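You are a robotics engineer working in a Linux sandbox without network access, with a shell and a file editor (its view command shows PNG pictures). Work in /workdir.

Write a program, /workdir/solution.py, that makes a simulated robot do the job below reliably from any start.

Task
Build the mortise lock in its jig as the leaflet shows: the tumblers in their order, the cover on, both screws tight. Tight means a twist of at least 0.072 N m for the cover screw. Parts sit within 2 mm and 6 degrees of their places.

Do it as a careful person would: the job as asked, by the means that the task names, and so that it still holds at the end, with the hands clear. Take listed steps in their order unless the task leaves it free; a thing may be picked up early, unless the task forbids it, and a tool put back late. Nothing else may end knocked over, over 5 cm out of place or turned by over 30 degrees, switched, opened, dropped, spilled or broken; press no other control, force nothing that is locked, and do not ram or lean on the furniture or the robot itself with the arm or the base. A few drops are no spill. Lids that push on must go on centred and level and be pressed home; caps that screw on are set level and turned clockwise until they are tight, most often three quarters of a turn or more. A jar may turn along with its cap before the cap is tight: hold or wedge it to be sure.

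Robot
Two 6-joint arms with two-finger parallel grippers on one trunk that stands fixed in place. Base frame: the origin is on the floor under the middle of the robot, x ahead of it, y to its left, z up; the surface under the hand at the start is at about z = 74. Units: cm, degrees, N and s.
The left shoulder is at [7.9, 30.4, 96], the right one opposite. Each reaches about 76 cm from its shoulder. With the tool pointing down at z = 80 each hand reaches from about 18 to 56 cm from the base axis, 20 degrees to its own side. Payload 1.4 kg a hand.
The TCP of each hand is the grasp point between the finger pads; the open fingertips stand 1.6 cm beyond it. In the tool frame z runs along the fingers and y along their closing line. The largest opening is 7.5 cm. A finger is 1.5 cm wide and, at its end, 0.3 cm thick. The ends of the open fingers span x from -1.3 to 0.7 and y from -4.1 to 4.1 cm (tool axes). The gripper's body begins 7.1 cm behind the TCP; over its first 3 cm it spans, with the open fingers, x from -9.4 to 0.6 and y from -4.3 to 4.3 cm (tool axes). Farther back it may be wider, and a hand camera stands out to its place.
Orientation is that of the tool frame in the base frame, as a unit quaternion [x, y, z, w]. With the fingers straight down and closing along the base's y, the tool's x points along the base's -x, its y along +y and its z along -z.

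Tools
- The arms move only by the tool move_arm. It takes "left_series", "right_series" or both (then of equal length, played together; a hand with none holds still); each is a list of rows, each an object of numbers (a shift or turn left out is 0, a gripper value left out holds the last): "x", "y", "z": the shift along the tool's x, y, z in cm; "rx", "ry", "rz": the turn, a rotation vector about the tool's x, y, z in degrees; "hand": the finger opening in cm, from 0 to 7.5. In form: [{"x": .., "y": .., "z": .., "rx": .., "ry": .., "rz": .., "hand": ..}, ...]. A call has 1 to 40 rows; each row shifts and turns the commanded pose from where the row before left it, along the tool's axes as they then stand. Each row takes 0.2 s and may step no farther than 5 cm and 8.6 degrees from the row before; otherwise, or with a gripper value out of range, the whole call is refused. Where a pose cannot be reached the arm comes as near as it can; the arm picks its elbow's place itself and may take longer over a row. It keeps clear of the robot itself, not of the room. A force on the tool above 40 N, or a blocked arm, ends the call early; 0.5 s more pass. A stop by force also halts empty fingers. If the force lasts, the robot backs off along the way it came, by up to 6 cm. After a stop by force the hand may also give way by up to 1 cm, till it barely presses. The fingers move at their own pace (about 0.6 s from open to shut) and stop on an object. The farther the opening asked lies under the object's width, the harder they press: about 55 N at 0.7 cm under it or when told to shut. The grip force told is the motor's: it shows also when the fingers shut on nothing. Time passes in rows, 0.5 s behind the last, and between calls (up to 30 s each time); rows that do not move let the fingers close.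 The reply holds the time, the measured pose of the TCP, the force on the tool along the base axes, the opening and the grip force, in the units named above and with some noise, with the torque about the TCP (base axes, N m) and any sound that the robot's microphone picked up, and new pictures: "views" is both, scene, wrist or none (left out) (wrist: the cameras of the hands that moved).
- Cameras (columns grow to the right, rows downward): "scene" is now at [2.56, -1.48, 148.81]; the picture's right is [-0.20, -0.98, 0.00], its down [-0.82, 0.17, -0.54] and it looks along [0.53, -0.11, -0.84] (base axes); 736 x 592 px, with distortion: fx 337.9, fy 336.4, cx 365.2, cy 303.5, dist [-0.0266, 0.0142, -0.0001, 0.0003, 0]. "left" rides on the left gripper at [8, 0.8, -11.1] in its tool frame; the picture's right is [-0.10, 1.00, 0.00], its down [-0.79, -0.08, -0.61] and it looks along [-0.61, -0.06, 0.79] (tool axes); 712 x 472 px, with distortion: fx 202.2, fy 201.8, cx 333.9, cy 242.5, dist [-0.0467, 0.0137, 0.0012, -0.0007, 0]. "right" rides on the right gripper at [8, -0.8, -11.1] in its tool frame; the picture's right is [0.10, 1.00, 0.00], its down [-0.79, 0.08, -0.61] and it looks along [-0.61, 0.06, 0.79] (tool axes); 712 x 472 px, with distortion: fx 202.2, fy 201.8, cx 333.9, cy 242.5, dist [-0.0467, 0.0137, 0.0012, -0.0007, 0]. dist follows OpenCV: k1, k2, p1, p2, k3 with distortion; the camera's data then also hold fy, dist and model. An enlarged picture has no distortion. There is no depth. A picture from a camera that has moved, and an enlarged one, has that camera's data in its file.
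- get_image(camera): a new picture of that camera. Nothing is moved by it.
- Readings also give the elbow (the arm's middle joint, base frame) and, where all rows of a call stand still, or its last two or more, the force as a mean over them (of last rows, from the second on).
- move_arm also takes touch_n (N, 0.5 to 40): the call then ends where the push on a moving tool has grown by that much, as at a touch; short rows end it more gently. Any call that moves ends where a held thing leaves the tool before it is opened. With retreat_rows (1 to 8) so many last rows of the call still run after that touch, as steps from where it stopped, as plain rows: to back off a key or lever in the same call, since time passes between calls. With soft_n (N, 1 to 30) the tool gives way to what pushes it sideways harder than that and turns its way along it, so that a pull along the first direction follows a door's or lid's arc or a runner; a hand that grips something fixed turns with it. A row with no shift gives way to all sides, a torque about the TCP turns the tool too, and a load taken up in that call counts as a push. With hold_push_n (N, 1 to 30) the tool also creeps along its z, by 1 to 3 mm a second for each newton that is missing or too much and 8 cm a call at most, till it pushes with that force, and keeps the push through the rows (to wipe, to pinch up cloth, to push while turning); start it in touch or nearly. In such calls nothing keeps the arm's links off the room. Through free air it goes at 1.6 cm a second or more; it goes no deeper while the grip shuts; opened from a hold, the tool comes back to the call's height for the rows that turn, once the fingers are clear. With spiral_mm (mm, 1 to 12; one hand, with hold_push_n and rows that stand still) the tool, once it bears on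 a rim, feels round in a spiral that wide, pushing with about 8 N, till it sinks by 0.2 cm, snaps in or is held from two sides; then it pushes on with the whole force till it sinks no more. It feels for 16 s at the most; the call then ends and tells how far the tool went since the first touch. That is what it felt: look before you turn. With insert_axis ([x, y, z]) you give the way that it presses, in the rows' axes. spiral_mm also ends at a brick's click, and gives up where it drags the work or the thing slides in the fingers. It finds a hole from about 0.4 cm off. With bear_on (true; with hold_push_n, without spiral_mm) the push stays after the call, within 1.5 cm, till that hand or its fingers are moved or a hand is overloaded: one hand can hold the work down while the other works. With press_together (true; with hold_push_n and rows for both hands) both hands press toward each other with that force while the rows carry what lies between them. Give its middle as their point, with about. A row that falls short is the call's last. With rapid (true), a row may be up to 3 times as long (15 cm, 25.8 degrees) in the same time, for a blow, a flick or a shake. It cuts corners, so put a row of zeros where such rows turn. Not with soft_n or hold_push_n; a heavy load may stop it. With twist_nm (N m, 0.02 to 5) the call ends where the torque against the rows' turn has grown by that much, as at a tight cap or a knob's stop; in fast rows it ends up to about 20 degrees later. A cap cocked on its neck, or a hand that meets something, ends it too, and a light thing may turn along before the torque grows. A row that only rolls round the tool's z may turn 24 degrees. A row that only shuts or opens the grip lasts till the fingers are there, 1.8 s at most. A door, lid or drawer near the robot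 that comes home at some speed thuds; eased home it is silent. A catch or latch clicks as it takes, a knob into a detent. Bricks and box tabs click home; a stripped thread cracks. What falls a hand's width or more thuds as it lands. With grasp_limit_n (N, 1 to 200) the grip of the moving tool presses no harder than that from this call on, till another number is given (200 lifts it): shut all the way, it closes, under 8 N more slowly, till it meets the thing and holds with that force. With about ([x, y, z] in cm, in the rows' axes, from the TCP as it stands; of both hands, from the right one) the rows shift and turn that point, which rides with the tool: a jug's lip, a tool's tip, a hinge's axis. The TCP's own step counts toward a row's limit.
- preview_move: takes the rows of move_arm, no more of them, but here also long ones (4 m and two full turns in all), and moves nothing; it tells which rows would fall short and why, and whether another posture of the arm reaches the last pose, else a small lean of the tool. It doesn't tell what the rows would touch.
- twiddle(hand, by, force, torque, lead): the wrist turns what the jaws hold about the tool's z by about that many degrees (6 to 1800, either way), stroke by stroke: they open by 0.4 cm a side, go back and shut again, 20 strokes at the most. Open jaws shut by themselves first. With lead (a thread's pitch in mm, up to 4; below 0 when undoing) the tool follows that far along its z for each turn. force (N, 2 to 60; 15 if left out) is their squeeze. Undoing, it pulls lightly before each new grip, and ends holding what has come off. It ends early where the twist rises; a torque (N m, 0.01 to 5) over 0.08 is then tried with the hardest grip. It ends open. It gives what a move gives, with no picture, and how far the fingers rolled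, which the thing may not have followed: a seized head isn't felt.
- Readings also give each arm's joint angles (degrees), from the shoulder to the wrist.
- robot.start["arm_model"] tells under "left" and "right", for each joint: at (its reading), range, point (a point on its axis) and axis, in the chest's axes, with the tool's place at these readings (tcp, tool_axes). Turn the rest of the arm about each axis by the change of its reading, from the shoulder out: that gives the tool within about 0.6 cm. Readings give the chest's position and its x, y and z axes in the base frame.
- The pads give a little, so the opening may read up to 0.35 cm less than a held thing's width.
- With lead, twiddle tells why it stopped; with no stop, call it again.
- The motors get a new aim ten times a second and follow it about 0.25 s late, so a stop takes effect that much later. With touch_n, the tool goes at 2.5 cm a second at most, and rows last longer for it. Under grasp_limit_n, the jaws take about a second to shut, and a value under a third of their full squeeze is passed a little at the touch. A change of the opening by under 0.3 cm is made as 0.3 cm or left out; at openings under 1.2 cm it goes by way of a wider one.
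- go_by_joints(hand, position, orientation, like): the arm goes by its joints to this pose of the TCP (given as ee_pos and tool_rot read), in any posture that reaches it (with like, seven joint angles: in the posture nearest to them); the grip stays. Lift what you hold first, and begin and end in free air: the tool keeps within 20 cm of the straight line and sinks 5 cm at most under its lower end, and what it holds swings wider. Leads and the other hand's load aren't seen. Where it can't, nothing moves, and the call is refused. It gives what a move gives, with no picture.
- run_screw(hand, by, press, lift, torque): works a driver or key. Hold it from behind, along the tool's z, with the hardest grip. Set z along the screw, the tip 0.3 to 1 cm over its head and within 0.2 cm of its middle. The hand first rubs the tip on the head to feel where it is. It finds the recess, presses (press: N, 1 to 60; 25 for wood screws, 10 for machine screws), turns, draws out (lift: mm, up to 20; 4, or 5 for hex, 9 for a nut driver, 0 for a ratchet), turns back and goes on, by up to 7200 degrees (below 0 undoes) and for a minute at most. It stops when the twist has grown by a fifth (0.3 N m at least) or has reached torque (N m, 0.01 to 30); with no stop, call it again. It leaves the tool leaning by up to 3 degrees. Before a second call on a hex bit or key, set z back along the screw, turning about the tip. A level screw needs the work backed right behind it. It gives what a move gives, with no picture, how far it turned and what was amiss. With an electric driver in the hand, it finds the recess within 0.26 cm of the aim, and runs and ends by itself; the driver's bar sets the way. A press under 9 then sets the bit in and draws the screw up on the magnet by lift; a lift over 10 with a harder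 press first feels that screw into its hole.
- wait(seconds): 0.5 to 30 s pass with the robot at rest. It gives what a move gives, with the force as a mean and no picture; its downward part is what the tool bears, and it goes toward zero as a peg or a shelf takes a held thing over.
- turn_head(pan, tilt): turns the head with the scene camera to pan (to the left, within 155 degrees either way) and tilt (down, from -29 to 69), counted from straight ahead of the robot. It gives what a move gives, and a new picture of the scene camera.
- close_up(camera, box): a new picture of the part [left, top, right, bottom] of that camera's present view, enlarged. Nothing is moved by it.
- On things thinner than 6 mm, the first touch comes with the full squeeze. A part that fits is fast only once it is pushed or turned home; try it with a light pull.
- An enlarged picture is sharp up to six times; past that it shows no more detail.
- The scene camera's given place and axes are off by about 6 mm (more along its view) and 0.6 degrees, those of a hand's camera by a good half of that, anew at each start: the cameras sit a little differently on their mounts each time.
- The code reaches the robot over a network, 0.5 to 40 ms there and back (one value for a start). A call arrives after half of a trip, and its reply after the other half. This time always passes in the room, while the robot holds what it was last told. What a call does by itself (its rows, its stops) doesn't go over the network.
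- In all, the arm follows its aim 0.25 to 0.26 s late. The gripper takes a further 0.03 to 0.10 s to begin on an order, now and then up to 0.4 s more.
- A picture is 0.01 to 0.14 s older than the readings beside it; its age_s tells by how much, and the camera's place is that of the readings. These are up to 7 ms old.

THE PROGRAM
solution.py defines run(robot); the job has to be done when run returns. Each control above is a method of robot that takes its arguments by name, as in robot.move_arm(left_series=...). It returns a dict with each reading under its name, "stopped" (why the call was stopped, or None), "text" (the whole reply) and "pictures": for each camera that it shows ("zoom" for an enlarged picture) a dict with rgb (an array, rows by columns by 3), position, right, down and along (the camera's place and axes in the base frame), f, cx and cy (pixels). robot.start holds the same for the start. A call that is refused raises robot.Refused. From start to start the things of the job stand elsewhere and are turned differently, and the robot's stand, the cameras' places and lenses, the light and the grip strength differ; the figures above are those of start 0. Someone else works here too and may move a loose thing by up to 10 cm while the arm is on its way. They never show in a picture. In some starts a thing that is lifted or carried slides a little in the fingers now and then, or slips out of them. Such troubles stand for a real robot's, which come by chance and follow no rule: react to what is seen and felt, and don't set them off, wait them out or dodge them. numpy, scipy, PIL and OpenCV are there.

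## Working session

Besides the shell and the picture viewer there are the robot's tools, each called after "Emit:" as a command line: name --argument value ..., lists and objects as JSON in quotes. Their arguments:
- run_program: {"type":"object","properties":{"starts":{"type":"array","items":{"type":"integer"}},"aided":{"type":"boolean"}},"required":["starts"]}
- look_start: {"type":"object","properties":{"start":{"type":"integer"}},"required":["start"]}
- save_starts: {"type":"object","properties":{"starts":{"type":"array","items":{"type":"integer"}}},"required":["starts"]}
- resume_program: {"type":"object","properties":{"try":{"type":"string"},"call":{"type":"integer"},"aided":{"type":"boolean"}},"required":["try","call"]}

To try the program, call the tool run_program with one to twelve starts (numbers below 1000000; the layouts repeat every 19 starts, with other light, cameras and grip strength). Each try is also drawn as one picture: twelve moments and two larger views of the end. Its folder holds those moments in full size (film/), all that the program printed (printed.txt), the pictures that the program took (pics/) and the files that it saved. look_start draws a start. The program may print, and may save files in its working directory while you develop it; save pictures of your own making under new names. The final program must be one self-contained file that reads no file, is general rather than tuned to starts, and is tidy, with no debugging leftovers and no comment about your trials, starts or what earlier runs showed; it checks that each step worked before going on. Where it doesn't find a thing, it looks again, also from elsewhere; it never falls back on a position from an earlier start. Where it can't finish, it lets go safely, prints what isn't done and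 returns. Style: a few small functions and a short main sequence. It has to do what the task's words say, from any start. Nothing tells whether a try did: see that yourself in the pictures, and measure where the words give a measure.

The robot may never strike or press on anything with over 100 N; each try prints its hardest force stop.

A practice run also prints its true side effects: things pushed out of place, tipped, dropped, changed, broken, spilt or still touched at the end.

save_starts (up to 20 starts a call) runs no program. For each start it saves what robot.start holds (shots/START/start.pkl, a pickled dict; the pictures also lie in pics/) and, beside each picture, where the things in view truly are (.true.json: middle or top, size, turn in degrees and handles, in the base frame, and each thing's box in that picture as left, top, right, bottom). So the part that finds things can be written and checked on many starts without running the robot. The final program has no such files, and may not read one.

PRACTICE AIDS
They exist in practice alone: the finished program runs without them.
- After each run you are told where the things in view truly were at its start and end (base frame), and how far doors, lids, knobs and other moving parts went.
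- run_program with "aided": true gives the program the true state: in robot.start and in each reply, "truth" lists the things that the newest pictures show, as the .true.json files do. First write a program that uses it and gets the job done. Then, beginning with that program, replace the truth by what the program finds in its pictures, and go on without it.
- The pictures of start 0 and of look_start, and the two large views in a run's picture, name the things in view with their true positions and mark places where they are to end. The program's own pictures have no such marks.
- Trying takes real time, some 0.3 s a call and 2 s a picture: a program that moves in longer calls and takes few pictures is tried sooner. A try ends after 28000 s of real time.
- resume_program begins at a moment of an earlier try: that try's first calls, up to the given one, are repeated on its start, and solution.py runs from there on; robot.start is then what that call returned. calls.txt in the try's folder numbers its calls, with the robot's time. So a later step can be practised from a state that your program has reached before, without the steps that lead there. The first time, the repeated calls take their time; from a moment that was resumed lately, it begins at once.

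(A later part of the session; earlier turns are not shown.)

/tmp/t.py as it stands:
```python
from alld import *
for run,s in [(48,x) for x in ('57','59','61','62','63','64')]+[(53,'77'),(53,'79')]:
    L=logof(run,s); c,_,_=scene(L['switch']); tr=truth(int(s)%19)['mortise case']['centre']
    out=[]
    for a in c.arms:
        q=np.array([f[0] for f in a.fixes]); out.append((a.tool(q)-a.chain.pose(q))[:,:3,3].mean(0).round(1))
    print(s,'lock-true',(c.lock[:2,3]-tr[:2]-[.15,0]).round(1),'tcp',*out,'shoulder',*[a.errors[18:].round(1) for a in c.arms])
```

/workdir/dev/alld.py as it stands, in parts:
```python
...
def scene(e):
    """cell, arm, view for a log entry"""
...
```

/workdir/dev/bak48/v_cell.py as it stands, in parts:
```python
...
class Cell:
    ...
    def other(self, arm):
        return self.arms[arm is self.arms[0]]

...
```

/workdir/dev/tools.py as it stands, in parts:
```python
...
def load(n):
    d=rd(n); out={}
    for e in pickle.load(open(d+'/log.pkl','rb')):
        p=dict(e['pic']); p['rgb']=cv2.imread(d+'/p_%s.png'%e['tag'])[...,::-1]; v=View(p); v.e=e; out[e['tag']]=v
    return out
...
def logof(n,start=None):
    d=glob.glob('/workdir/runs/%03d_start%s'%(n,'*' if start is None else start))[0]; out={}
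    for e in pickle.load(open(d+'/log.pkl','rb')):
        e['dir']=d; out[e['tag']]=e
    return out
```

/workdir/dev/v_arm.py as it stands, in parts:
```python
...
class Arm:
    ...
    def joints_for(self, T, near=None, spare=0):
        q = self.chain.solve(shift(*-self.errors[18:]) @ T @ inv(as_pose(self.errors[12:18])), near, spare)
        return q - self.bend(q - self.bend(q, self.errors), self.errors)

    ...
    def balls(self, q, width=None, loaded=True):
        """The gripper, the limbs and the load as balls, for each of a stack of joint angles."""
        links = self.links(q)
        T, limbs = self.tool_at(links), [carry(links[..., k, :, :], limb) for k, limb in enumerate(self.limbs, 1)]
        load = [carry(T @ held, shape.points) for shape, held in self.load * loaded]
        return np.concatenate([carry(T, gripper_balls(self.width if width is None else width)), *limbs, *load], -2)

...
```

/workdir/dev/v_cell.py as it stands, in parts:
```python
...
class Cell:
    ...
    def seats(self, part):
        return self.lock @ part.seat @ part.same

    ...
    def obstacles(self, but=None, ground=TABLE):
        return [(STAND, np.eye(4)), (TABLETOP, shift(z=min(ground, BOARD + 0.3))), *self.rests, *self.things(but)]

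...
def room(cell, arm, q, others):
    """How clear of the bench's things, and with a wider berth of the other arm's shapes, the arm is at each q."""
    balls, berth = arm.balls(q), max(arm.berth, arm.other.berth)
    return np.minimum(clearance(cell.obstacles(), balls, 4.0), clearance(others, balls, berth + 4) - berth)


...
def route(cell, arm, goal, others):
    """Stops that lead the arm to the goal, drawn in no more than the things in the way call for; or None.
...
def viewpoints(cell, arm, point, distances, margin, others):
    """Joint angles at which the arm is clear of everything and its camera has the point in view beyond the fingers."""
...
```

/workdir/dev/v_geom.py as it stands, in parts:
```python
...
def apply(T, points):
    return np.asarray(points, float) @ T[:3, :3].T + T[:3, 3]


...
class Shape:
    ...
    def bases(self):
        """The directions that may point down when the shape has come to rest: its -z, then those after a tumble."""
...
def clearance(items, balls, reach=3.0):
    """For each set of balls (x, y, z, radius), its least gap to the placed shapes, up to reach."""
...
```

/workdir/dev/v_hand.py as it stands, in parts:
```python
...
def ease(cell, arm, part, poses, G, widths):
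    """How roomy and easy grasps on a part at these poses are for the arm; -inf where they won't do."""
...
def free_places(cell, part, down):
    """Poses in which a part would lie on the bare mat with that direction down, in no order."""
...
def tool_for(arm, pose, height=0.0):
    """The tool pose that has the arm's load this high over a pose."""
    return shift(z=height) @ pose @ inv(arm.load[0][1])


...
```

```bash
cd /workdir/dev; sed -i "s/tr=truth(int(s)%19)\['mortise case'\]\['centre'\]/tr=truth(int(s)%19).get('mortise case',dict(centre=[0,0,0]))['centre']/" /tmp/t.py; PYTHONPATH=$PYTHONPATH:. python3 /tmp/t.py
```

```text
57 lock-true [ 43.7 -14.3] tcp [-1.6  0.7 -0.2] [-1.6  0.6  0.1] shoulder [-1.1  0.7 -0.2] [-2.   1.3  0. ]
59 lock-true [1.8 0.2] tcp [ 2.   1.5 -0.7] [1.4 0.8 0.4] shoulder [ 3.4  0.8 -0.1] [ 0.3  1.1 -0.1]
61 lock-true [51.3 -5.1] tcp [ 0.6 -0.4  0.1] [ 0.8 -0.2 -0. ] shoulder [ 0.4 -0.2 -0.1] [ 0.8  0.5 -0. ]
62 lock-true [ 50.3 -10.8] tcp [-0.5 -2.   0.6] [ 0.1 -1.3 -0.1] shoulder [-1.7 -1.6 -0.1] [ 0.9 -0.4 -0.2]
63 lock-true [47.1  4.9] tcp [ 1.2 -0.7  0.4] [ 1.8 -0.9 -0.5] shoulder [-0.  -0.2 -0. ] [ 2.8 -0.1 -0.2]
64 lock-true [49.7 -4.9] tcp [-0.9 -0.2  0.3] [-0.8  0.3  0.2] shoulder [-1.2 -0.3 -0.1] [-1.1  0.7 -0. ]
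77 lock-true [41.3 -4.7] tcp [ 0.8  0.4 -0.1] [0.4 1.  0.2] shoulder [ 0.7 -0.1 -0. ] [-1.1  0.3 -0. ]
79 lock-true [50.5 -3.3] tcp [-0.1  1.4  0.1] [0.  2.  0.4] shoulder [-0.5  0.4 -0. ] [-0.5  1.5 -0. ]
```

```bash
cd /workdir/dev; ./lg 053_start79 xxx | sed -n '/= cover/,$p' | head -24 | cut -c1-150; cat > /tmp/t.py <<'E'
from alld import *
import alld,time
alld.say=lambda *a: None
L=logof(53,'79'); c,_,_=scene(L['end']); arm=c.arms[1]; other=c.arms[0]; part=c.cover
tt=[k for k in L if k.endswith('top')][-1]; c.top=scene(L[tt])[2]
seat=c.seats(part)[0]; low=arm.joints_for(tool_for(arm, seat, part.entry + .3), spare=3); print(low,arm.q,other.q)
body=arm.body(low); point=apply(seat,part.shape.middle)
o=viewpoints(c,other,point,(17,21,26,32),1.0,body+arm.body()); print(len(o))
print(room(c,other,other.q[None],body), clearance(body,other.balls(other.q[None]),10.), clearance(c.obstacles(),other.balls(other.q[None]),10.))
for g in o[:6]: print(g.round(),route(c,other,g,arm.body()) is not None)
held=arm.load[0][1]; P=free_places(c,part,part.bases[0]); print(len(P),P[:,:2,3].round()[:20].tolist(), arm.width)
print(np.isfinite(ease(c, arm, part, P, inv(held), arm.width + 1.5)).sum())
cv2.imwrite('/tmp/a.png',cv2.resize(c.top.rgb[...,::-1],None,fx=.6,fy=.6))
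E
PYTHONPATH=$PYTHONPATH:. python3 /tmp/t.py
```

```text
537 ===== cover
537 choose_move cover right w 2.68 pick h125 t33 place h-29 t30 e58
539 guesses ['1.41', '1.41', '1.41', '1.10', '1.06']
539 refine 0539r q .88 [-. -. -.01 .09 .01 -.04]
539 refine 0539r q .88 [-. -. -. .07 -. -.05]
539 refine 0539r q .88 [-. -. -. .09 . -.05]
539 seated False [-17.3 -7.7 -1.43 -.83 -7.46 154.52]
539 noted False [-17.38 -7.36 -1.4 -.73 -7.48 154.52]
539 spot cover True [33.36 -10.97 76.03] yaw 156 down [-.01 .09 -1. ]
539 choose_move cover right w 2.68 pick h125 t33 place h-29 t30 e58
541 settle -1,1,-6
542 at grasp [.03 -.01 .08]
543 grip 0 2.73 51.0
545 refine 0545r q .88 [-.05 .14 .03 -.19 .13 -.03]
547 post_observer:1513 < put_in:1607 < deliver:1776 < shift_part:1793 < fit_part:1808 < persist:1827 Setback('the left camera finds no place to watch 
548 grip 0 2.73 51.0
549 post_observer:1513 < put_in:1607 < deliver:1776 < shift_part:1786 < fit_part:1808 < persist:1827 Setback('the left camera finds no place to watch 
550 grip 0 2.73 50.6
550 set_aside:1599 < deliver:1774 < shift_part:1786 < fit_part:1808 < persist:1827 Setback('there is no place for the cover')
551 grip 0 2.73 50.5
551 set_aside:1599 < deliver:1774 < shift_part:1786 < fit_part:1808 < persist:1827 Setback('there is no place for the cover')
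552 grip 0 2.73 51.1
552 set_aside:1599 < deliver:1774 < shift_part:1786 < fit_part:1808 < persist:1827 Setback('there is no place for the cover')
553 grip 0 2.73 51.0
[ 34.863  60.337  56.993  51.421 116.672  61.766] [ 34.748  59.149  54.428  55.108 116.149  61.87 ] [80.53   0.071 95.92  78.89  91.08   0.801]
0
[4.] [10.] [6.256]
25 [[51.0, 45.0], [39.0, 45.0], [57.0, 45.0], [48.0, 45.0], [45.0, 45.0], [57.0, 42.0], [42.0, 45.0], [54.0, 45.0], [39.0, 45.0], [57.0, 45.0], [57.0, 48.0], [51.0, 45.0], [57.0, 45.0], [57.0, 45.0], [39.0, 45.0], [54.0, 45.0], [48.0, 45.0], [45.0, 45.0], [57.0, 42.0], [42.0, 45.0]] 2.73
0
```

View /tmp/a.png

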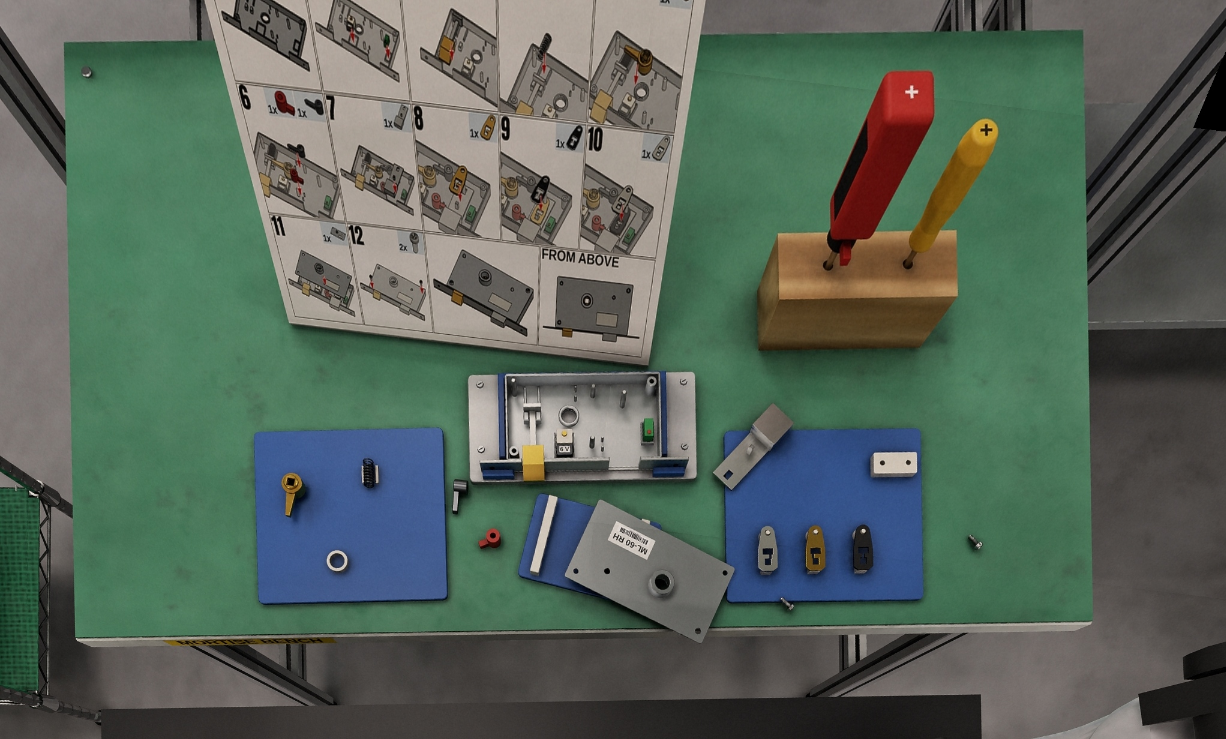

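```bash
cd /workdir/dev; wc -l v_*.py; cat v_geom.py v_chain.py v_arm.py
```

```text
  206 v_arm.py
   37 v_case.py
  186 v_cell.py
   74 v_chain.py
  130 v_drive.py
  392 v_geom.py
  409 v_hand.py
  120 v_job.py
   90 v_kit.py
   69 v_parts.py
  159 v_scene.py
 1872 total
from functools import cached_property
from itertools import product

import cv2
import numpy as np
from numpy.linalg import inv
from scipy.optimize import least_squares
from scipy.spatial import ConvexHull
from scipy.spatial.transform import Rotation


# ---------------------------------------------------------------- poses (4 x 4 matrices, cm and degrees)

def shift(x=0.0, y=0.0, z=0.0):
    T = np.eye(4)
    T[:3, 3] = x, y, z
    return T


def turn(x=0.0, y=0.0, z=0.0):
    T = np.eye(4)
    T[:3, :3] = cv2.Rodrigues(np.radians([x, y, z]).astype(float))[0]
    return T


def apply(T, points):
    return np.asarray(points, float) @ T[:3, :3].T + T[:3, 3]


def carry(T, balls):
    """Balls (x, y, z, radius) under each of a stack of poses."""
    points = balls[..., :3] @ T[..., :3, :3].swapaxes(-1, -2) + T[..., None, :3, 3]
    return np.concatenate([points, np.broadcast_to(balls[..., 3:4], (*points.shape[:-1], 1))], -1)


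def rotvec(T):
    return Rotation.from_matrix(T[..., :3, :3]).as_rotvec(degrees=True)


def standing_on(base):
    """A turn that makes this direction point down."""
    return turn(y=np.degrees(np.arccos(-base[2].clip(-1, 1)))) @ turn(z=-np.degrees(np.arctan2(base[1], base[0])))


def as_pose(six):
    return shift(*six[:3]) @ turn(*six[3:])


def as_six(T):
    return np.concatenate([T[..., :3, 3], rotvec(T)], -1)


def yaw_of(T):
    return np.degrees(np.arctan2(T[1, 0] - T[0, 1], T[0, 0] + T[1, 1]))


def wrap(angle):
    return (angle + 180) % 360 - 180


def norm(v):
    return float(np.linalg.norm(v))


# ---------------------------------------------------------------- shapes made of convex pieces

def box(x0, x1, y0, y1, z0, z1):
    return np.array([(x, y, z) for x in (x0, x1) for y in (y0, y1) for z in (z0, z1)], float)


def lathe(x, y, *rings, sides=24):
    """Upright round body through rings given as (radius, z)."""
    a = np.arange(sides) * 2 * np.pi / sides
    return np.vstack([np.c_[x + r * np.cos(a), y + r * np.sin(a), np.full(sides, z)] for r, z in rings])


def disc(x, y, r, z0, z1, sides=24):
    return lathe(x, y, (r, z0), (r, z1), sides=sides)


def rod(*rings, sides=16):
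    """Round body along x through rings given as (radius, x)."""
    return lathe(0, 0, *rings, sides=sides)[:, [2, 0, 1]]


def plate(outline, z0, z1):
    return np.array([(x, y, z) for x, y in outline for z in (z0, z1)], float)


def hull(points):
    """Face planes of a convex piece, and its edges with the normals to either side."""
    h = ConvexHull(points)
    ends, normals = [], []
    for i, (corners, others) in enumerate(zip(h.simplices, h.neighbors)):
        for k, j in enumerate(others):
            if i < j and h.equations[i, :3] @ h.equations[j, :3] < 0.9999:
                ends.append(np.delete(corners, k))
                normals.append((h.equations[i, :3], h.equations[j, :3]))
    return np.unique(h.equations.round(6), axis=0), np.array(ends), np.array(normals)


def ray_span(planes, points, eye):
    """The stretch of each sight line, from the point (0) to the eye (1), that lies inside a convex piece."""
    height = points @ planes[:, :3].T + planes[:, 3]
    slope = planes[:, :3] @ eye + planes[:, 3] - height
    t = -height / np.where(np.abs(slope) < 1e-9, 1e-9, slope)
    return np.where(slope < 0, t, 0).max(1).clip(0), np.where(slope >= 0, t, 1).min(1).clip(None, 1)


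class Shape:
    """A rigid thing. Each piece is a cloud of corner points, or a tuple of such a cloud and the holes in it.

    colours names each piece's colour; the last name also goes for the remaining pieces.
    """

    def __init__(self, *pieces, colours='grey'):
        self.colours = (colours.split() + colours.split()[-1:] * len(pieces))[:len(pieces)]
        self.pieces, self.clouds = [], []
        corners, ends, normals, hollow = [], [], [], []
        for piece in pieces:
            clouds = piece if isinstance(piece, tuple) else (piece,)
            self.clouds.append(clouds)
            self.pieces.append([])
            for k, cloud in enumerate(clouds):
                planes, e, n = hull(cloud)
                self.pieces[-1].append(planes)
                ends.append(e + sum(map(len, corners)))
                normals.append(n)
                hollow += [k > 0] * len(e)
                corners.append(cloud)
        self.corners, self.ends, self.normals = np.vstack(corners), np.vstack(ends), np.vstack(normals)
        self.hollow = np.array(hollow)
        self.crease = (self.normals[:, 0] * self.normals[:, 1]).sum(1) < 0.85
        self.points = np.insert(self.corners, 3, 0, 1)  # the corners as balls without size
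        self.middle = (self.corners.min(0) + self.corners.max(0)) / 2
        self.radius = np.linalg.norm(self.corners - self.middle, axis=1).max()

    @cached_property
    def bases(self):
        """The directions that may point down when the shape has come to rest: its -z, then those after a tumble."""
        solids, faces = [clouds[0] for clouds in self.clouds], hull(self.corners)[0]
        centre = np.average([cloud.mean(0) for cloud in solids], 0, [ConvexHull(cloud).volume for cloud in solids])
        heights = -(faces[:, :3] @ centre + faces[:, 3])
        stable = ((centre + heights[:, None] * faces[:, :3]) @ faces[:, :3].T + faces[:, 3]).max(1) < 0.002
        bases = [(0, 0, -1)]
        for k in np.argsort(heights):
            if stable[k] and heights[k] < 2.6 * heights.min() and (np.array(bases) @ faces[k, :3]).max() < 0.8:
                bases.append(faces[k, :3])
        return np.array(bases, float)

    def hides(self, points, eye, slack=0.03):
        """Which points (in the shape's frame) the shape hides from the eye; the eye's own housing does not count."""
        hidden = np.zeros(len(points), bool)
        sight = eye - points
        reach = np.linalg.norm(sight, axis=1)
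        sight /= reach[:, None]
        for (body, *holes), (cloud, *_) in zip(self.pieces, self.clouds):
            middle = cloud.mean(0)
            near = np.linalg.norm(np.cross(middle - points, sight), axis=1) < np.linalg.norm(cloud - middle, axis=1).max()
            i = np.flatnonzero(near & ~hidden)
            if len(i):
                a, b = ray_span(body, points[i], eye)
                inside = (b - a).clip(0) * (b < 1)
                for hole in holes:
                    c, d = ray_span(hole, points[i], eye)
                    inside -= (np.minimum(b, d) - np.maximum(a, c)).clip(0)
                hidden[i] = (inside * reach[i] > 0.001) & (b * reach[i] > slack)
        return hidden

    def gaps(self, points, reach):
        """At least how far points (in the shape's frame) are from the shape, up to reach; negative inside it."""
        gap = np.full(len(points), float(reach))
        near = np.flatnonzero(np.linalg.norm(points - self.middle, axis=1) < self.radius + reach)
        for (planes, *_), (cloud, *_) in zip(self.pieces, self.clouds):
            i = near[((points[near] > cloud.min(0) - reach) & (points[near] < cloud.max(0) + reach)).all(1)]
            gap[i] = np.minimum(gap[i], (points[i] @ planes[:, :3].T + planes[:, 3]).max(1))
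        return gap

    def samples(self, eye, spacing):
        """Places on the edges that face the eye: corner numbers and the fraction between them."""
        a, b = self.corners[self.ends[:, 0]], self.corners[self.ends[:, 1]]
        facing = np.einsum('ekj,ej->ek', self.normals, eye - a) > 0
        shown = np.where(self.hollow, self.crease, (facing[:, 0] != facing[:, 1]) | self.crease & facing[:, 0])
        total = np.r_[0, np.cumsum(np.linalg.norm(b - a, axis=1) * shown)]
        along = np.arange(spacing / 2, total[-1], spacing)
        e = np.searchsorted(total, along) - 1
        return self.ends[e], ((along - total[e]) / (total[e + 1] - total[e]))[:, None]

    def edges(self, eye, spacing):
        """Visible edge points and their directions."""
        ends, t = self.samples(eye, spacing)
        a, b = self.corners[ends[:, 0]], self.corners[ends[:, 1]]
        points = a + t * (b - a)
        seen = ~self.hides(points, eye)
        return points[seen], ((b - a) / np.linalg.norm(b - a, axis=1)[:, None])[seen]


def clearance(items, balls, reach=3.0):
    """For each set of balls (x, y, z, radius), its least gap to the placed shapes, up to reach."""
    flat = balls.reshape(-1, 4)
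    gap = np.full(len(flat), reach)
    for (shape, T), chosen in product(items, (flat[:, 3] < 0.5, flat[:, 3] >= 0.5)):
        radii = flat[chosen, 3]
        gap[chosen] = np.minimum(gap[chosen], shape.gaps(apply(inv(T), flat[chosen, :3]), reach + radii.max(initial=0)) - radii)
    return gap.reshape(balls.shape[:-1]).min(-1)


# ---------------------------------------------------------------- pictures and edge fitting

# log(red / green) and log(blue / green) of the colours on the bench
HUES = dict(mat=(-0.49, -0.25), blue=(-0.4, 0.47), grey=(0, 0), green=(-1.0, -0.62), red=(0.9, -0.1), gold=(0.15, -0.6))


class View:
    """An undistorted picture with its camera's pose."""

    def __init__(self, picture, pose=None):
        self.rgb = np.ascontiguousarray(picture['rgb'])
        self.f, self.centre = picture['f'], np.array([picture['cx'], picture['cy']])
        self.size = np.array(self.rgb.shape[1::-1])
        self.pose = camera_pose(picture) if pose is None else pose

    @cached_property
    def smooth(self):
        return cv2.GaussianBlur(np.sqrt(self.rgb.astype(np.float32) + 12) * 16, (0, 0), 0.9)

    @cached_property
    def colours(self):
        """A mask for each colour's name. Glare passes for gold too, and grey takes in all from black to white."""
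        rgb = cv2.GaussianBlur(self.rgb, (0, 0), 0.8)
        log, light = np.log(rgb + np.float32(8)), rgb.max(2)
        u, v = log[..., 0] - log[..., 1], log[..., 2] - log[..., 1]
        nearest = np.argmin([(u - a) ** 2 + (v - b) ** 2 for a, b in HUES.values()], 0)
        masks = {name: nearest == k for k, name in enumerate(HUES)}
        grey = masks['grey'] | (light < 28) & (nearest < 2)
        return dict(masks, grey=grey, black=grey & (light < 85), dark=grey & (light < 150), steel=grey & (light > 70),
                    white=grey & (light > 130), gold=masks['gold'] | grey & (light > 200) & (v < -0.12), ground=nearest < 2)

    def pixels(self, points):
        v = apply(inv(self.pose), points)
        return v[..., :2] / np.maximum(v[..., 2:], 0.1) * self.f + self.centre

    def sight(self, pixels):
        flat = (np.asarray(pixels, float) - self.centre) / self.f
        return np.concatenate([flat, np.ones_like(flat[..., :1])], -1) @ self.pose[:3, :3].T

    def on_level(self, pixels, z):
        ray = self.sight(pixels)
        return self.pose[:3, 3] + ray * (z - self.pose[2, 3]) / ray[..., 2:]

    def holds(self, pixels, margin=3):
        return ((pixels > margin) & (pixels < self.size - 1 - margin)).all(-1)

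    def scale(self, point):
        """Pixels per cm at a point."""
        return self.f / max(apply(inv(self.pose), point)[2], 1.0)

    def steps(self, pixels, normals, reach):
        """Strength of the colour step at each whole offset along the normals."""
        offsets = np.arange(-reach - 1, reach + 2)
        line = pixels[:, None] + offsets[None, :, None] * normals[:, None]
        across = normals[:, None, ::-1] * [1, -1]
        profile = sum(cv2.remap(self.smooth, (line + k * across).astype(np.float32), None, cv2.INTER_LINEAR,
                                borderMode=cv2.BORDER_REPLICATE) for k in (-2, 0, 2)) / 3
        return np.linalg.norm(profile[:, 2:] - profile[:, :-2], axis=2) / 2


def camera_pose(picture):
    T = shift(*picture['position'])
    T[:3, :3] = Rotation.from_matrix(np.c_[picture['right'], picture['down'], picture['along']]).as_matrix()
    return T


def image_normals(view, points, directions):
    pixels = view.pixels(points)
    tangent = view.pixels(points + 0.01 * directions) - pixels
    return pixels, tangent[:, ::-1] * [1, -1] / (np.linalg.norm(tangent, axis=1)[:, None] + 1e-9)


def edge_candidates(view, pixels, normals, reach, keep=5):
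    """Offsets and strengths of the clearest picture edges across each model edge point."""
    step = view.steps(pixels, normals, reach)
    left, mid, right = step[:, :-2], step[:, 1:-1], step[:, 2:]
    offset = np.arange(1 - reach, reach) + (0.5 * (right - left) / np.maximum(2 * mid - left - right, 1e-6)).clip(-1, 1)
    strength = ((mid >= left) & (mid > right)) * mid ** 2 / (mid ** 2 + 25) * mid ** 0.25 / 2
    best = np.argsort(-strength, axis=1)[:, :keep]
    return np.take_along_axis(offset, best, 1), np.take_along_axis(strength, best, 1)


def visible_edges(view, items, blockers=(), spacing=5):
    """Edge points and directions (base frame) of placed shapes that the view shows past the blockers."""
    eye, points, directions = view.pose[:3, 3], [], []
    for shape, T in items:
        P, D = shape.edges(apply(inv(T), eye), spacing / view.scale(apply(T, shape.middle)))
        P, D = apply(T, P), D @ T[:3, :3].T
        seen = view.holds(view.pixels(P))
        for other, U in [*items, *blockers]:
            if other is not shape or U is not T:
                seen[seen] = ~other.hides(apply(inv(U), P[seen]), apply(inv(U), eye))
        points.append(P[seen])
        directions.append(D[seen])
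    return np.vstack(points), np.vstack(directions)


def moved(M, items):
    return [(shape, M @ T) for shape, T in items]


def edge_field(view, shrink):
    """Direction of the picture's edges, as doubled angles weighted by a saturating strength."""
    small = cv2.resize(view.smooth, None, fx=1 / shrink, fy=1 / shrink, interpolation=cv2.INTER_AREA)
    gx, gy = cv2.Sobel(small, -1, 1, 0) / 8, cv2.Sobel(small, -1, 0, 1) / 8
    xx, yy, xy = (gx * gx).sum(2), (gy * gy).sum(2), (gx * gy).sum(2)
    return cv2.GaussianBlur(np.dstack([xx - yy, 2 * xy]) / (xx + yy + 30)[..., None], (0, 0), 0.8)


def slide_match(field, shrink, pixels, normals, reach):
    """The best shift (pixels) of edge points over an edge field, and how well they then agree."""
    spots = np.round((pixels + 0.5) / shrink - 0.5).astype(int)
    low, r = spots.min(0), int(reach / shrink) + 1
    width, height = spots.max(0) - low + 1
    stamp = np.zeros((height, width, 2), np.float32)
    np.add.at(stamp, (spots[:, 1] - low[1], spots[:, 0] - low[0]),
              np.c_[normals[:, 0] ** 2 - normals[:, 1] ** 2, 2 * normals[:, 0] * normals[:, 1]])
    area = cv2.warpAffine(field, np.array([[1.0, 0, r - low[0]], [0, 1, r - low[1]]]), (width + 2 * r, height + 2 * r),
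                          flags=cv2.INTER_NEAREST)
    _, best, _, at = cv2.minMaxLoc(cv2.matchTemplate(area, stamp, cv2.TM_CCORR))
    return (np.array(at) - r) * shrink, best / len(pixels)


def search(view, items, reach, blockers=(), rolls=(0,), zooms=(1,)):
< truncated lines 345-408 >
...------ kinematics

DOWN = turn(y=180)


def tool_pose(point, yaw, tilt):
    """The tool with a level closing line, its camera behind it as it heads along yaw, its tip tilted forward."""
    return shift(*point) @ turn(z=yaw) @ turn(y=-tilt) @ DOWN


class Chain:
    """An arm's six joints. Every method takes stacks of joint angles or poses as well."""

    def __init__(self, model, chest):
        limits, points, axes = (np.delete(np.array(model[key], float), 2, 0) for key in ('range', 'point', 'axis'))
        self.sense = np.where([1, 0, 0, 0, 1, 1], np.sign(axes[0, 2]), 1)
        self.at = self.angles(model['at'])
        self.low, self.high = np.r_[-110, limits[1:, 0] + [5, 28, 5, 5, 5]], np.r_[110, limits[1:, 1] - 5]
        self.points, self.axes = points + chest, axes * (self.sense / np.linalg.norm(axes, axis=1))[:, None]
        self.tool = shift(*(np.array(model['tcp']) + chest))
        self.tool[:3, :3] = Rotation.from_matrix(np.array(model['tool_axes']).T).as_matrix()
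        self.twists = np.zeros((6, 4, 4))
        self.twists[:, :3, :3] = np.cross(np.eye(3), self.axes[:, None])
        self.twists[:, :3, 3] = np.cross(self.points, self.axes)

    def angles(self, reading):
        """Joint readings, counted the same way round on both arms."""
        middle = np.array([0, 0, 0, 0, 90, 0])
        return middle + self.sense * (np.delete(reading, 2) - middle)

    def links(self, q):
        a = np.radians(q - self.at)[..., None, None]
        M = np.eye(4) + np.sin(a) * self.twists + (1 - np.cos(a)) * (self.twists @ self.twists)
        for i in range(1, 6):
            M[..., i, :, :] = M[..., i - 1, :, :] @ M[..., i, :, :]
        return M

    def pose(self, q):
        return self.links(q)[..., 5, :, :] @ self.tool

    def joints(self, q):
        """The tool's pose, and each joint's axis and a point on it."""
        M = self.links(q)
        axes, points = ((M[..., :3, :3] @ v[..., None])[..., 0] for v in (self.axes, self.points))
        return M[..., 5, :, :] @ self.tool, axes, points + M[..., :3, 3]

    def torques(self, q):
        """Roughly what the arm's own weight puts on each joint, in N m."""
        T, axes, p = self.joints(q)
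        hand = (T @ [-3.5, 0, -11, 1])[..., None, :3]
        middles = np.concatenate([p[..., :1, :], (p[..., 1:4, :] + p[..., 2:5, :]) / 2, p[..., 5:, :], hand], -2)
        masses = np.triu(np.tile([0, 1.4, 1.0, 0.45, 0.4, 0.75], (6, 1)))
        levers = masses @ middles - masses.sum(1)[:, None] * p
        return (axes * np.cross(levers, [0, 0, -0.0981])).sum(-1)

    def solve(self, T, q=None, spare=0):
        """Joint angles (near q, if given) that give the pose, using up spare degrees of their margins; else NaN."""
        if q is None:
            away = (T @ [-4.4, 0, -16.6, 1])[..., :2] - self.points[0, :2]
            heading = np.degrees(np.arctan2(away[..., 1], away[..., 0]))
            roll = wrap(heading - np.degrees(np.arctan2(-T[..., 0, 1], T[..., 1, 1])))
            q = np.stack(np.broadcast_arrays(heading, 35.0, 95.0, 40.0, 90.0, roll), -1)
        weight = np.array([1, 1, 1, 0.35, 0.35, 0.35])
        for _ in range(24):
            U, axes, points = self.joints(q)
            miss = np.concatenate([(T - U)[..., :3, 3], rotvec(T @ inv(U))], -1) * weight
            if np.abs(miss).max() < 0.001:
                break
            J = np.concatenate([np.radians(np.cross(axes, U[..., None, :3, 3] - points)), axes], -1) * weight
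            step = np.linalg.solve(J @ J.swapaxes(-1, -2) + 1e-4 * np.eye(6), J @ miss[..., None])[..., 0]
            q = np.clip(q + step / np.maximum(1, np.abs(step).max(-1, keepdims=True) / 25), self.low - spare, self.high + spare)
        return np.where(np.abs(miss).max(-1, keepdims=True) < 0.01, q, np.nan)


# ---------------------------------------------------------------- the arms

PLAY = np.array([0.25, 0.9, 0.2, 0.15, 0.2, 0.15])  # how far friction makes each joint trail its command
TAKE_UP = np.array([1, 10, 3, 1, 1, 1])  # how much of that builds up for each degree that it turns
GIVE = np.array([0.5, 0.75, 0.75, 4.6, 4.6, 4.6])  # how many degrees each joint yields to 1 N m
RUN_UP = np.array([0.7, -2, -1, 1.3, 1.3, 1.3])
TUCKED = np.array([0, 0, 95, 80, 90, 0])
BERTH = 4.5  # the gap that the arms keep between them, to begin with
# What an arm's readings miss: joint offsets, give per N m, the gripper's seat, the shoulder's place.
USUAL_ERRORS = np.r_[np.zeros(6), 0, 0.08, 0.03, 0.45, 0.2, 0, np.zeros(9)]
ERROR_SPREAD = np.r_[np.full(6, 2.0), 0.01, 0.04, 0.05, 0.3, 0.3, 0.01, np.full(3, 0.1), np.full(3, 0.3), 2, 2, 0.2]


class Arm:
    """One arm with its camera. Poses are true ones, as far as the arm's errors are known."""

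    def __init__(self, robot, side):
        self.robot, self.side, self.lens = robot, side, robot.start['pictures'][side]
        self.chain = Chain(robot.start['arm_model'][side], np.array(robot.start['chest position']))
        self.read(robot.start)
        self.command, self.errors, self.fixes = self.q, USUAL_ERRORS, []
        self.eye = self.mount = inv(self.chain.pose(self.q)) @ camera_pose(self.lens)
        self.parked = TUCKED + np.eye(6)[0] * np.sign(self.chain.points[0, 1]) * 80
        _, shoulder, elbow, wrist, motor, _ = self.chain.points
        lines = np.linspace(shoulder, elbow, 6)[1:], np.linspace(elbow, wrist, 6), np.array([motor, motor - 3 * self.chain.axes[4]])
        self.limbs = [np.insert(line, 3, radius, 1) for line, radius in zip(lines, (4.5, 4.5, 3.7))]
        self.shells = [Shape(np.vstack([box(-r, r, -r, r, -r, r) * 0.88 + p for *p, r in limb[[0, -1]]])) for limb in self.limbs]
        self.load = []  # the shape in the fingers, with its pose in the tool frame
        self.other, self.berth = None, BERTH

    def read(self, reply):
        T = shift(*reply[self.side + '_ee_pos'])
        T[:3, :3] = Rotation.from_quat(reply[self.side + '_tool_rot']).as_matrix()
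        self.take_pose(T, self.chain.angles(reply[self.side + '_joint angles']))
        self.width = reply[self.side + '_gripper_width']

    def take_pose(self, T, coarse):
        """Note the joint angles for a reading of the tool's pose, which is finer than theirs."""
        fine = self.chain.solve(T, coarse, 8)
        self.q = fine if np.isfinite(fine).all() else coarse

    def drive(self, rows, **options):
        """Play rows. Both arms take in the readings, for an arm at rest creeps too."""
        self.reply = self.robot.move_arm(**{self.side + '_series': rows}, **options)
        self.read(self.reply)
        self.other.read(self.reply)

    @property
    def tip(self):
        """The point that is steered with care: the pinch of the fingers, or the bit of a held driver."""
        return next((held @ TIP for shape, held in self.load if shape is DRIVER), PINCH)

    def bend(self, q, errors):
        return errors[:6] + errors[6:12] * self.chain.torques(q)

    def links(self, q=None, errors=None):
        q, errors = self.q if q is None else q, self.errors if errors is None else errors
        return shift(*errors[18:]) @ self.chain.links(q + self.bend(q, errors))

    def tool_at(self, links, errors=None):
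        return links[..., 5, :, :] @ self.chain.tool @ as_pose((self.errors if errors is None else errors)[12:18])

    def tool(self, q=None, errors=None):
        return self.tool_at(self.links(q, errors), errors)

    def joints_for(self, T, near=None, spare=0):
        q = self.chain.solve(shift(*-self.errors[18:]) @ T @ inv(as_pose(self.errors[12:18])), near, spare)
        return q - self.bend(q - self.bend(q, self.errors), self.errors)

    def learn(self, seen):
        """Take in that the tool is now seen at this pose, and explain all such sightings by the arm's errors."""
        self.fixes.append((self.q, inv(seen)))
        q, undo = map(np.array, zip(*self.fixes))

        def misfit(x):
            miss = as_six(undo @ self.tool(q, USUAL_ERRORS + x * ERROR_SPREAD)) / np.repeat([0.08, 0.2], 3)
            return np.r_[(miss / (1 + miss ** 2 / 9) ** 0.25).ravel(), x]
        self.errors = USUAL_ERRORS + least_squares(misfit, (self.errors - USUAL_ERRORS) / ERROR_SPREAD, ftol=1e-4).x * ERROR_SPREAD

    def nudge(self, seen):
        """Take in where the fingertips are seen, for the moves near here."""
        self.errors = self.errors + np.r_[np.zeros(18), ((seen - self.tool()) @ PINCH)[:3, 3]]

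    def hand(self, T=None):
        """The gripper's shapes, placed."""
        T = self.tool() if T is None else T
        return [(FINGERS[0], T @ shift(y=self.width / 2)), (FINGERS[1], T @ shift(y=-self.width / 2)), (PALM, T)]

    def body(self, q=None):
        """All of the arm's shapes and its load, placed."""
        links = self.links(q)
        T = self.tool_at(links)
        return [*self.hand(T), (CAMERA, T), *zip(self.shells, links[1:]), *[(shape, T @ held) for shape, held in self.load]]

    def balls(self, q, width=None, loaded=True):
        """The gripper, the limbs and the load as balls, for each of a stack of joint angles."""
        links = self.links(q)
        T, limbs = self.tool_at(links), [carry(links[..., k, :, :], limb) for k, limb in enumerate(self.limbs, 1)]
        load = [carry(T @ held, shape.points) for shape, held in self.load * loaded]
        return np.concatenate([carry(T, gripper_balls(self.width if width is None else width)), *limbs, *load], -2)

    def follow(self, path, hand=None, touching=False, **options):
        """Lead the joints through path, a row for each entry, commanding them ahead by their play."""
        lead, last, rows = np.clip(self.command - self.q, -PLAY, PLAY), self.q, []
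        for q in path:
            lead, last = np.clip(lead + TAKE_UP * (q - last), -PLAY, PLAY), q
            rows += self.rows(self.command, q + lead)
            self.command = q + lead
        if hand is not None:
            rows[0]['hand'] = float(hand)
        for i in range(0, len(rows), 40):
            self.drive(rows[i:i + 40], **options)
            crowded = 'meet the other arm' in self.reply['text']
            if crowded or self.reply['stopped']:
                say('  BLOCKED',self.reply['text'][:700]) # DEBUG
                self.command, self.berth = self.q, self.berth + 1.5 * crowded
                raise Setback('the way of the %s arm is blocked' % self.side)
        if not touching:
            self.command = self.q + lead

    def rows(self, a, b):
        step = as_six(inv(self.chain.pose(a)) @ self.chain.pose(b))
        if norm(step[:3]) > 4.8 or norm(step[3:]) > 8.3 or np.abs(b - a).max() > 10:
            return self.rows(a, (a + b) / 2) + self.rows((a + b) / 2, b)
        return [dict(zip(('x', 'y', 'z', 'rx', 'ry', 'rz'), map(float, step)))]

    def glide(self, *stops, pace=3.5, **options):
        """Go through joint angles in turn, easing out of the start and into the end; pace is in cm a row."""
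        stops = np.array([self.q, *stops])
        fine = np.vstack([np.linspace(a, b, 12, endpoint=False) for a, b in zip(stops, stops[1:])] + [stops[-1]])
        T = self.chain.pose(fine)
        steps = as_six(inv(T[:-1]) @ T[1:])
        way = np.r_[0, np.cumsum(np.maximum(np.linalg.norm(steps[:, :3], axis=1), np.linalg.norm(steps[:, 3:], axis=1) / 1.8))]
        t = np.linspace(0, 1, int(1.25 * way[-1] / pace) + 3)[1:]
        t = way[-1] * (t + t * t * (3 - 2 * t)) / 2
        self.follow(np.stack([np.interp(t, way, joint) for joint in fine.T], 1), **options)

    def reach(self, T):
        q = self.joints_for(T, self.q, 4.5)
        if not np.isfinite(q).all():
            raise Setback('the %s arm cannot reach there' % self.side)
        return q

    def move(self, T, pace=1.0, **options):
        """A short, nearly straight move of the tool."""
        self.glide(self.reach(T), pace=pace, **options)

    def lift(self, height, **options):
        """Straight up or, where the joints don't allow that, up by the shoulder alone."""
        q = self.joints_for(shift(z=height) @ self.tool(), self.q, 4.5)
        self.glide(q if np.isfinite(q).all() else self.q + np.eye(6)[1] * height / self.levers()[1, 2], pace=1.0, **options)

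    def levers(self):
        """How the tip moves for a degree of each joint."""
        T, axes, points = self.chain.joints(self.q)
        return np.radians(np.cross(axes, (T @ self.tip)[:3, 3] - points))

    def settle(self, T, sideways, upright, above=0.0, tries=6):
        """Come to rest with the tip this near to a pose, or above it on the arc along which the shoulder lowers it there.

        The joints stick, so each try begins with a run-up that leaves their friction the same.
        """
        for gain in [1] + [0.55] * (tries - 1):
            miss, arc = ((T - self.tool()) @ self.tip)[:3, 3], self.levers()[1]
            aside = miss[:2] - (above > 0) * arc[:2] * miss[2] / arc[2]
            if norm(aside) < sideways and abs(miss[2] + above) < upright and norm(rotvec(inv(T) @ self.tool())) < 1.2:
                break
            goal = self.q + gain * (self.reach(shift(*arc * above / arc[2]) @ T) - self.q)
            self.follow(goal + np.outer([1, 1, 0.7, 0.45, 0.25, 0.1, 0], RUN_UP))

    def press(self, *stages, sink=0.0, hold=0):
        """Sink by the shoulder alone, then aim at each pose in turn while pushing with the force that goes with it."""
        levers = self.levers()
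        stops = [self.q - np.eye(6)[1] * sink / levers[1, 2]]
        stops += [self.reach(T) + GIVE * np.degrees(levers @ force) / 100 for T, force in stages]
        ramps = [np.linspace(a, b, 5)[1:] for a, b in zip(stops, stops[1:])]
        self.follow(np.vstack([stops[0], stops[0], *ramps, *stops[-1:] * hold]), touching=True)

    def grip(self, width, force=200):
        self.drive([{'hand': float(width)}], grasp_limit_n=force)

    def look(self, point, radius):
        """An enlarged picture of what lies within radius of a point."""
        frame = frame_around(self.lens, apply(inv(self.tool() @ self.eye), point), radius)
        picture = self.robot.close_up(camera=self.side, box=frame)['pictures']['zoom']
        self.take_pose(camera_pose(picture) @ inv(self.mount), self.q)
        return View(picture, self.tool() @ self.eye)


class Setback(Exception):
    """A step did not come off."""


def gripper_balls(width):
    return BALLS[:, :4] + np.multiply.outer(width, np.outer(BALLS[:, 4], [0, 1, 0, 0]))


def frame_around(lens, point, radius):
    """The part of a camera's picture that shows the surroundings of a point given in its own frame."""
    flat, size = point[:2] / max(point[2], 1), np.array(lens['rgb'].shape[1::-1])
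    flat = flat * np.polyval([lens['dist'][1], lens['dist'][0], 1], min(flat @ flat, 3))
    half = size / 2 / np.clip(size[1] / 2 * point[2] / radius / lens['f'], 1.1, 6)
    middle = np.clip(flat * lens['f'] + [lens['cx'], lens['cy']], half, size - half)
    return [int(v) for v in np.r_[middle - half, middle + half]]
```

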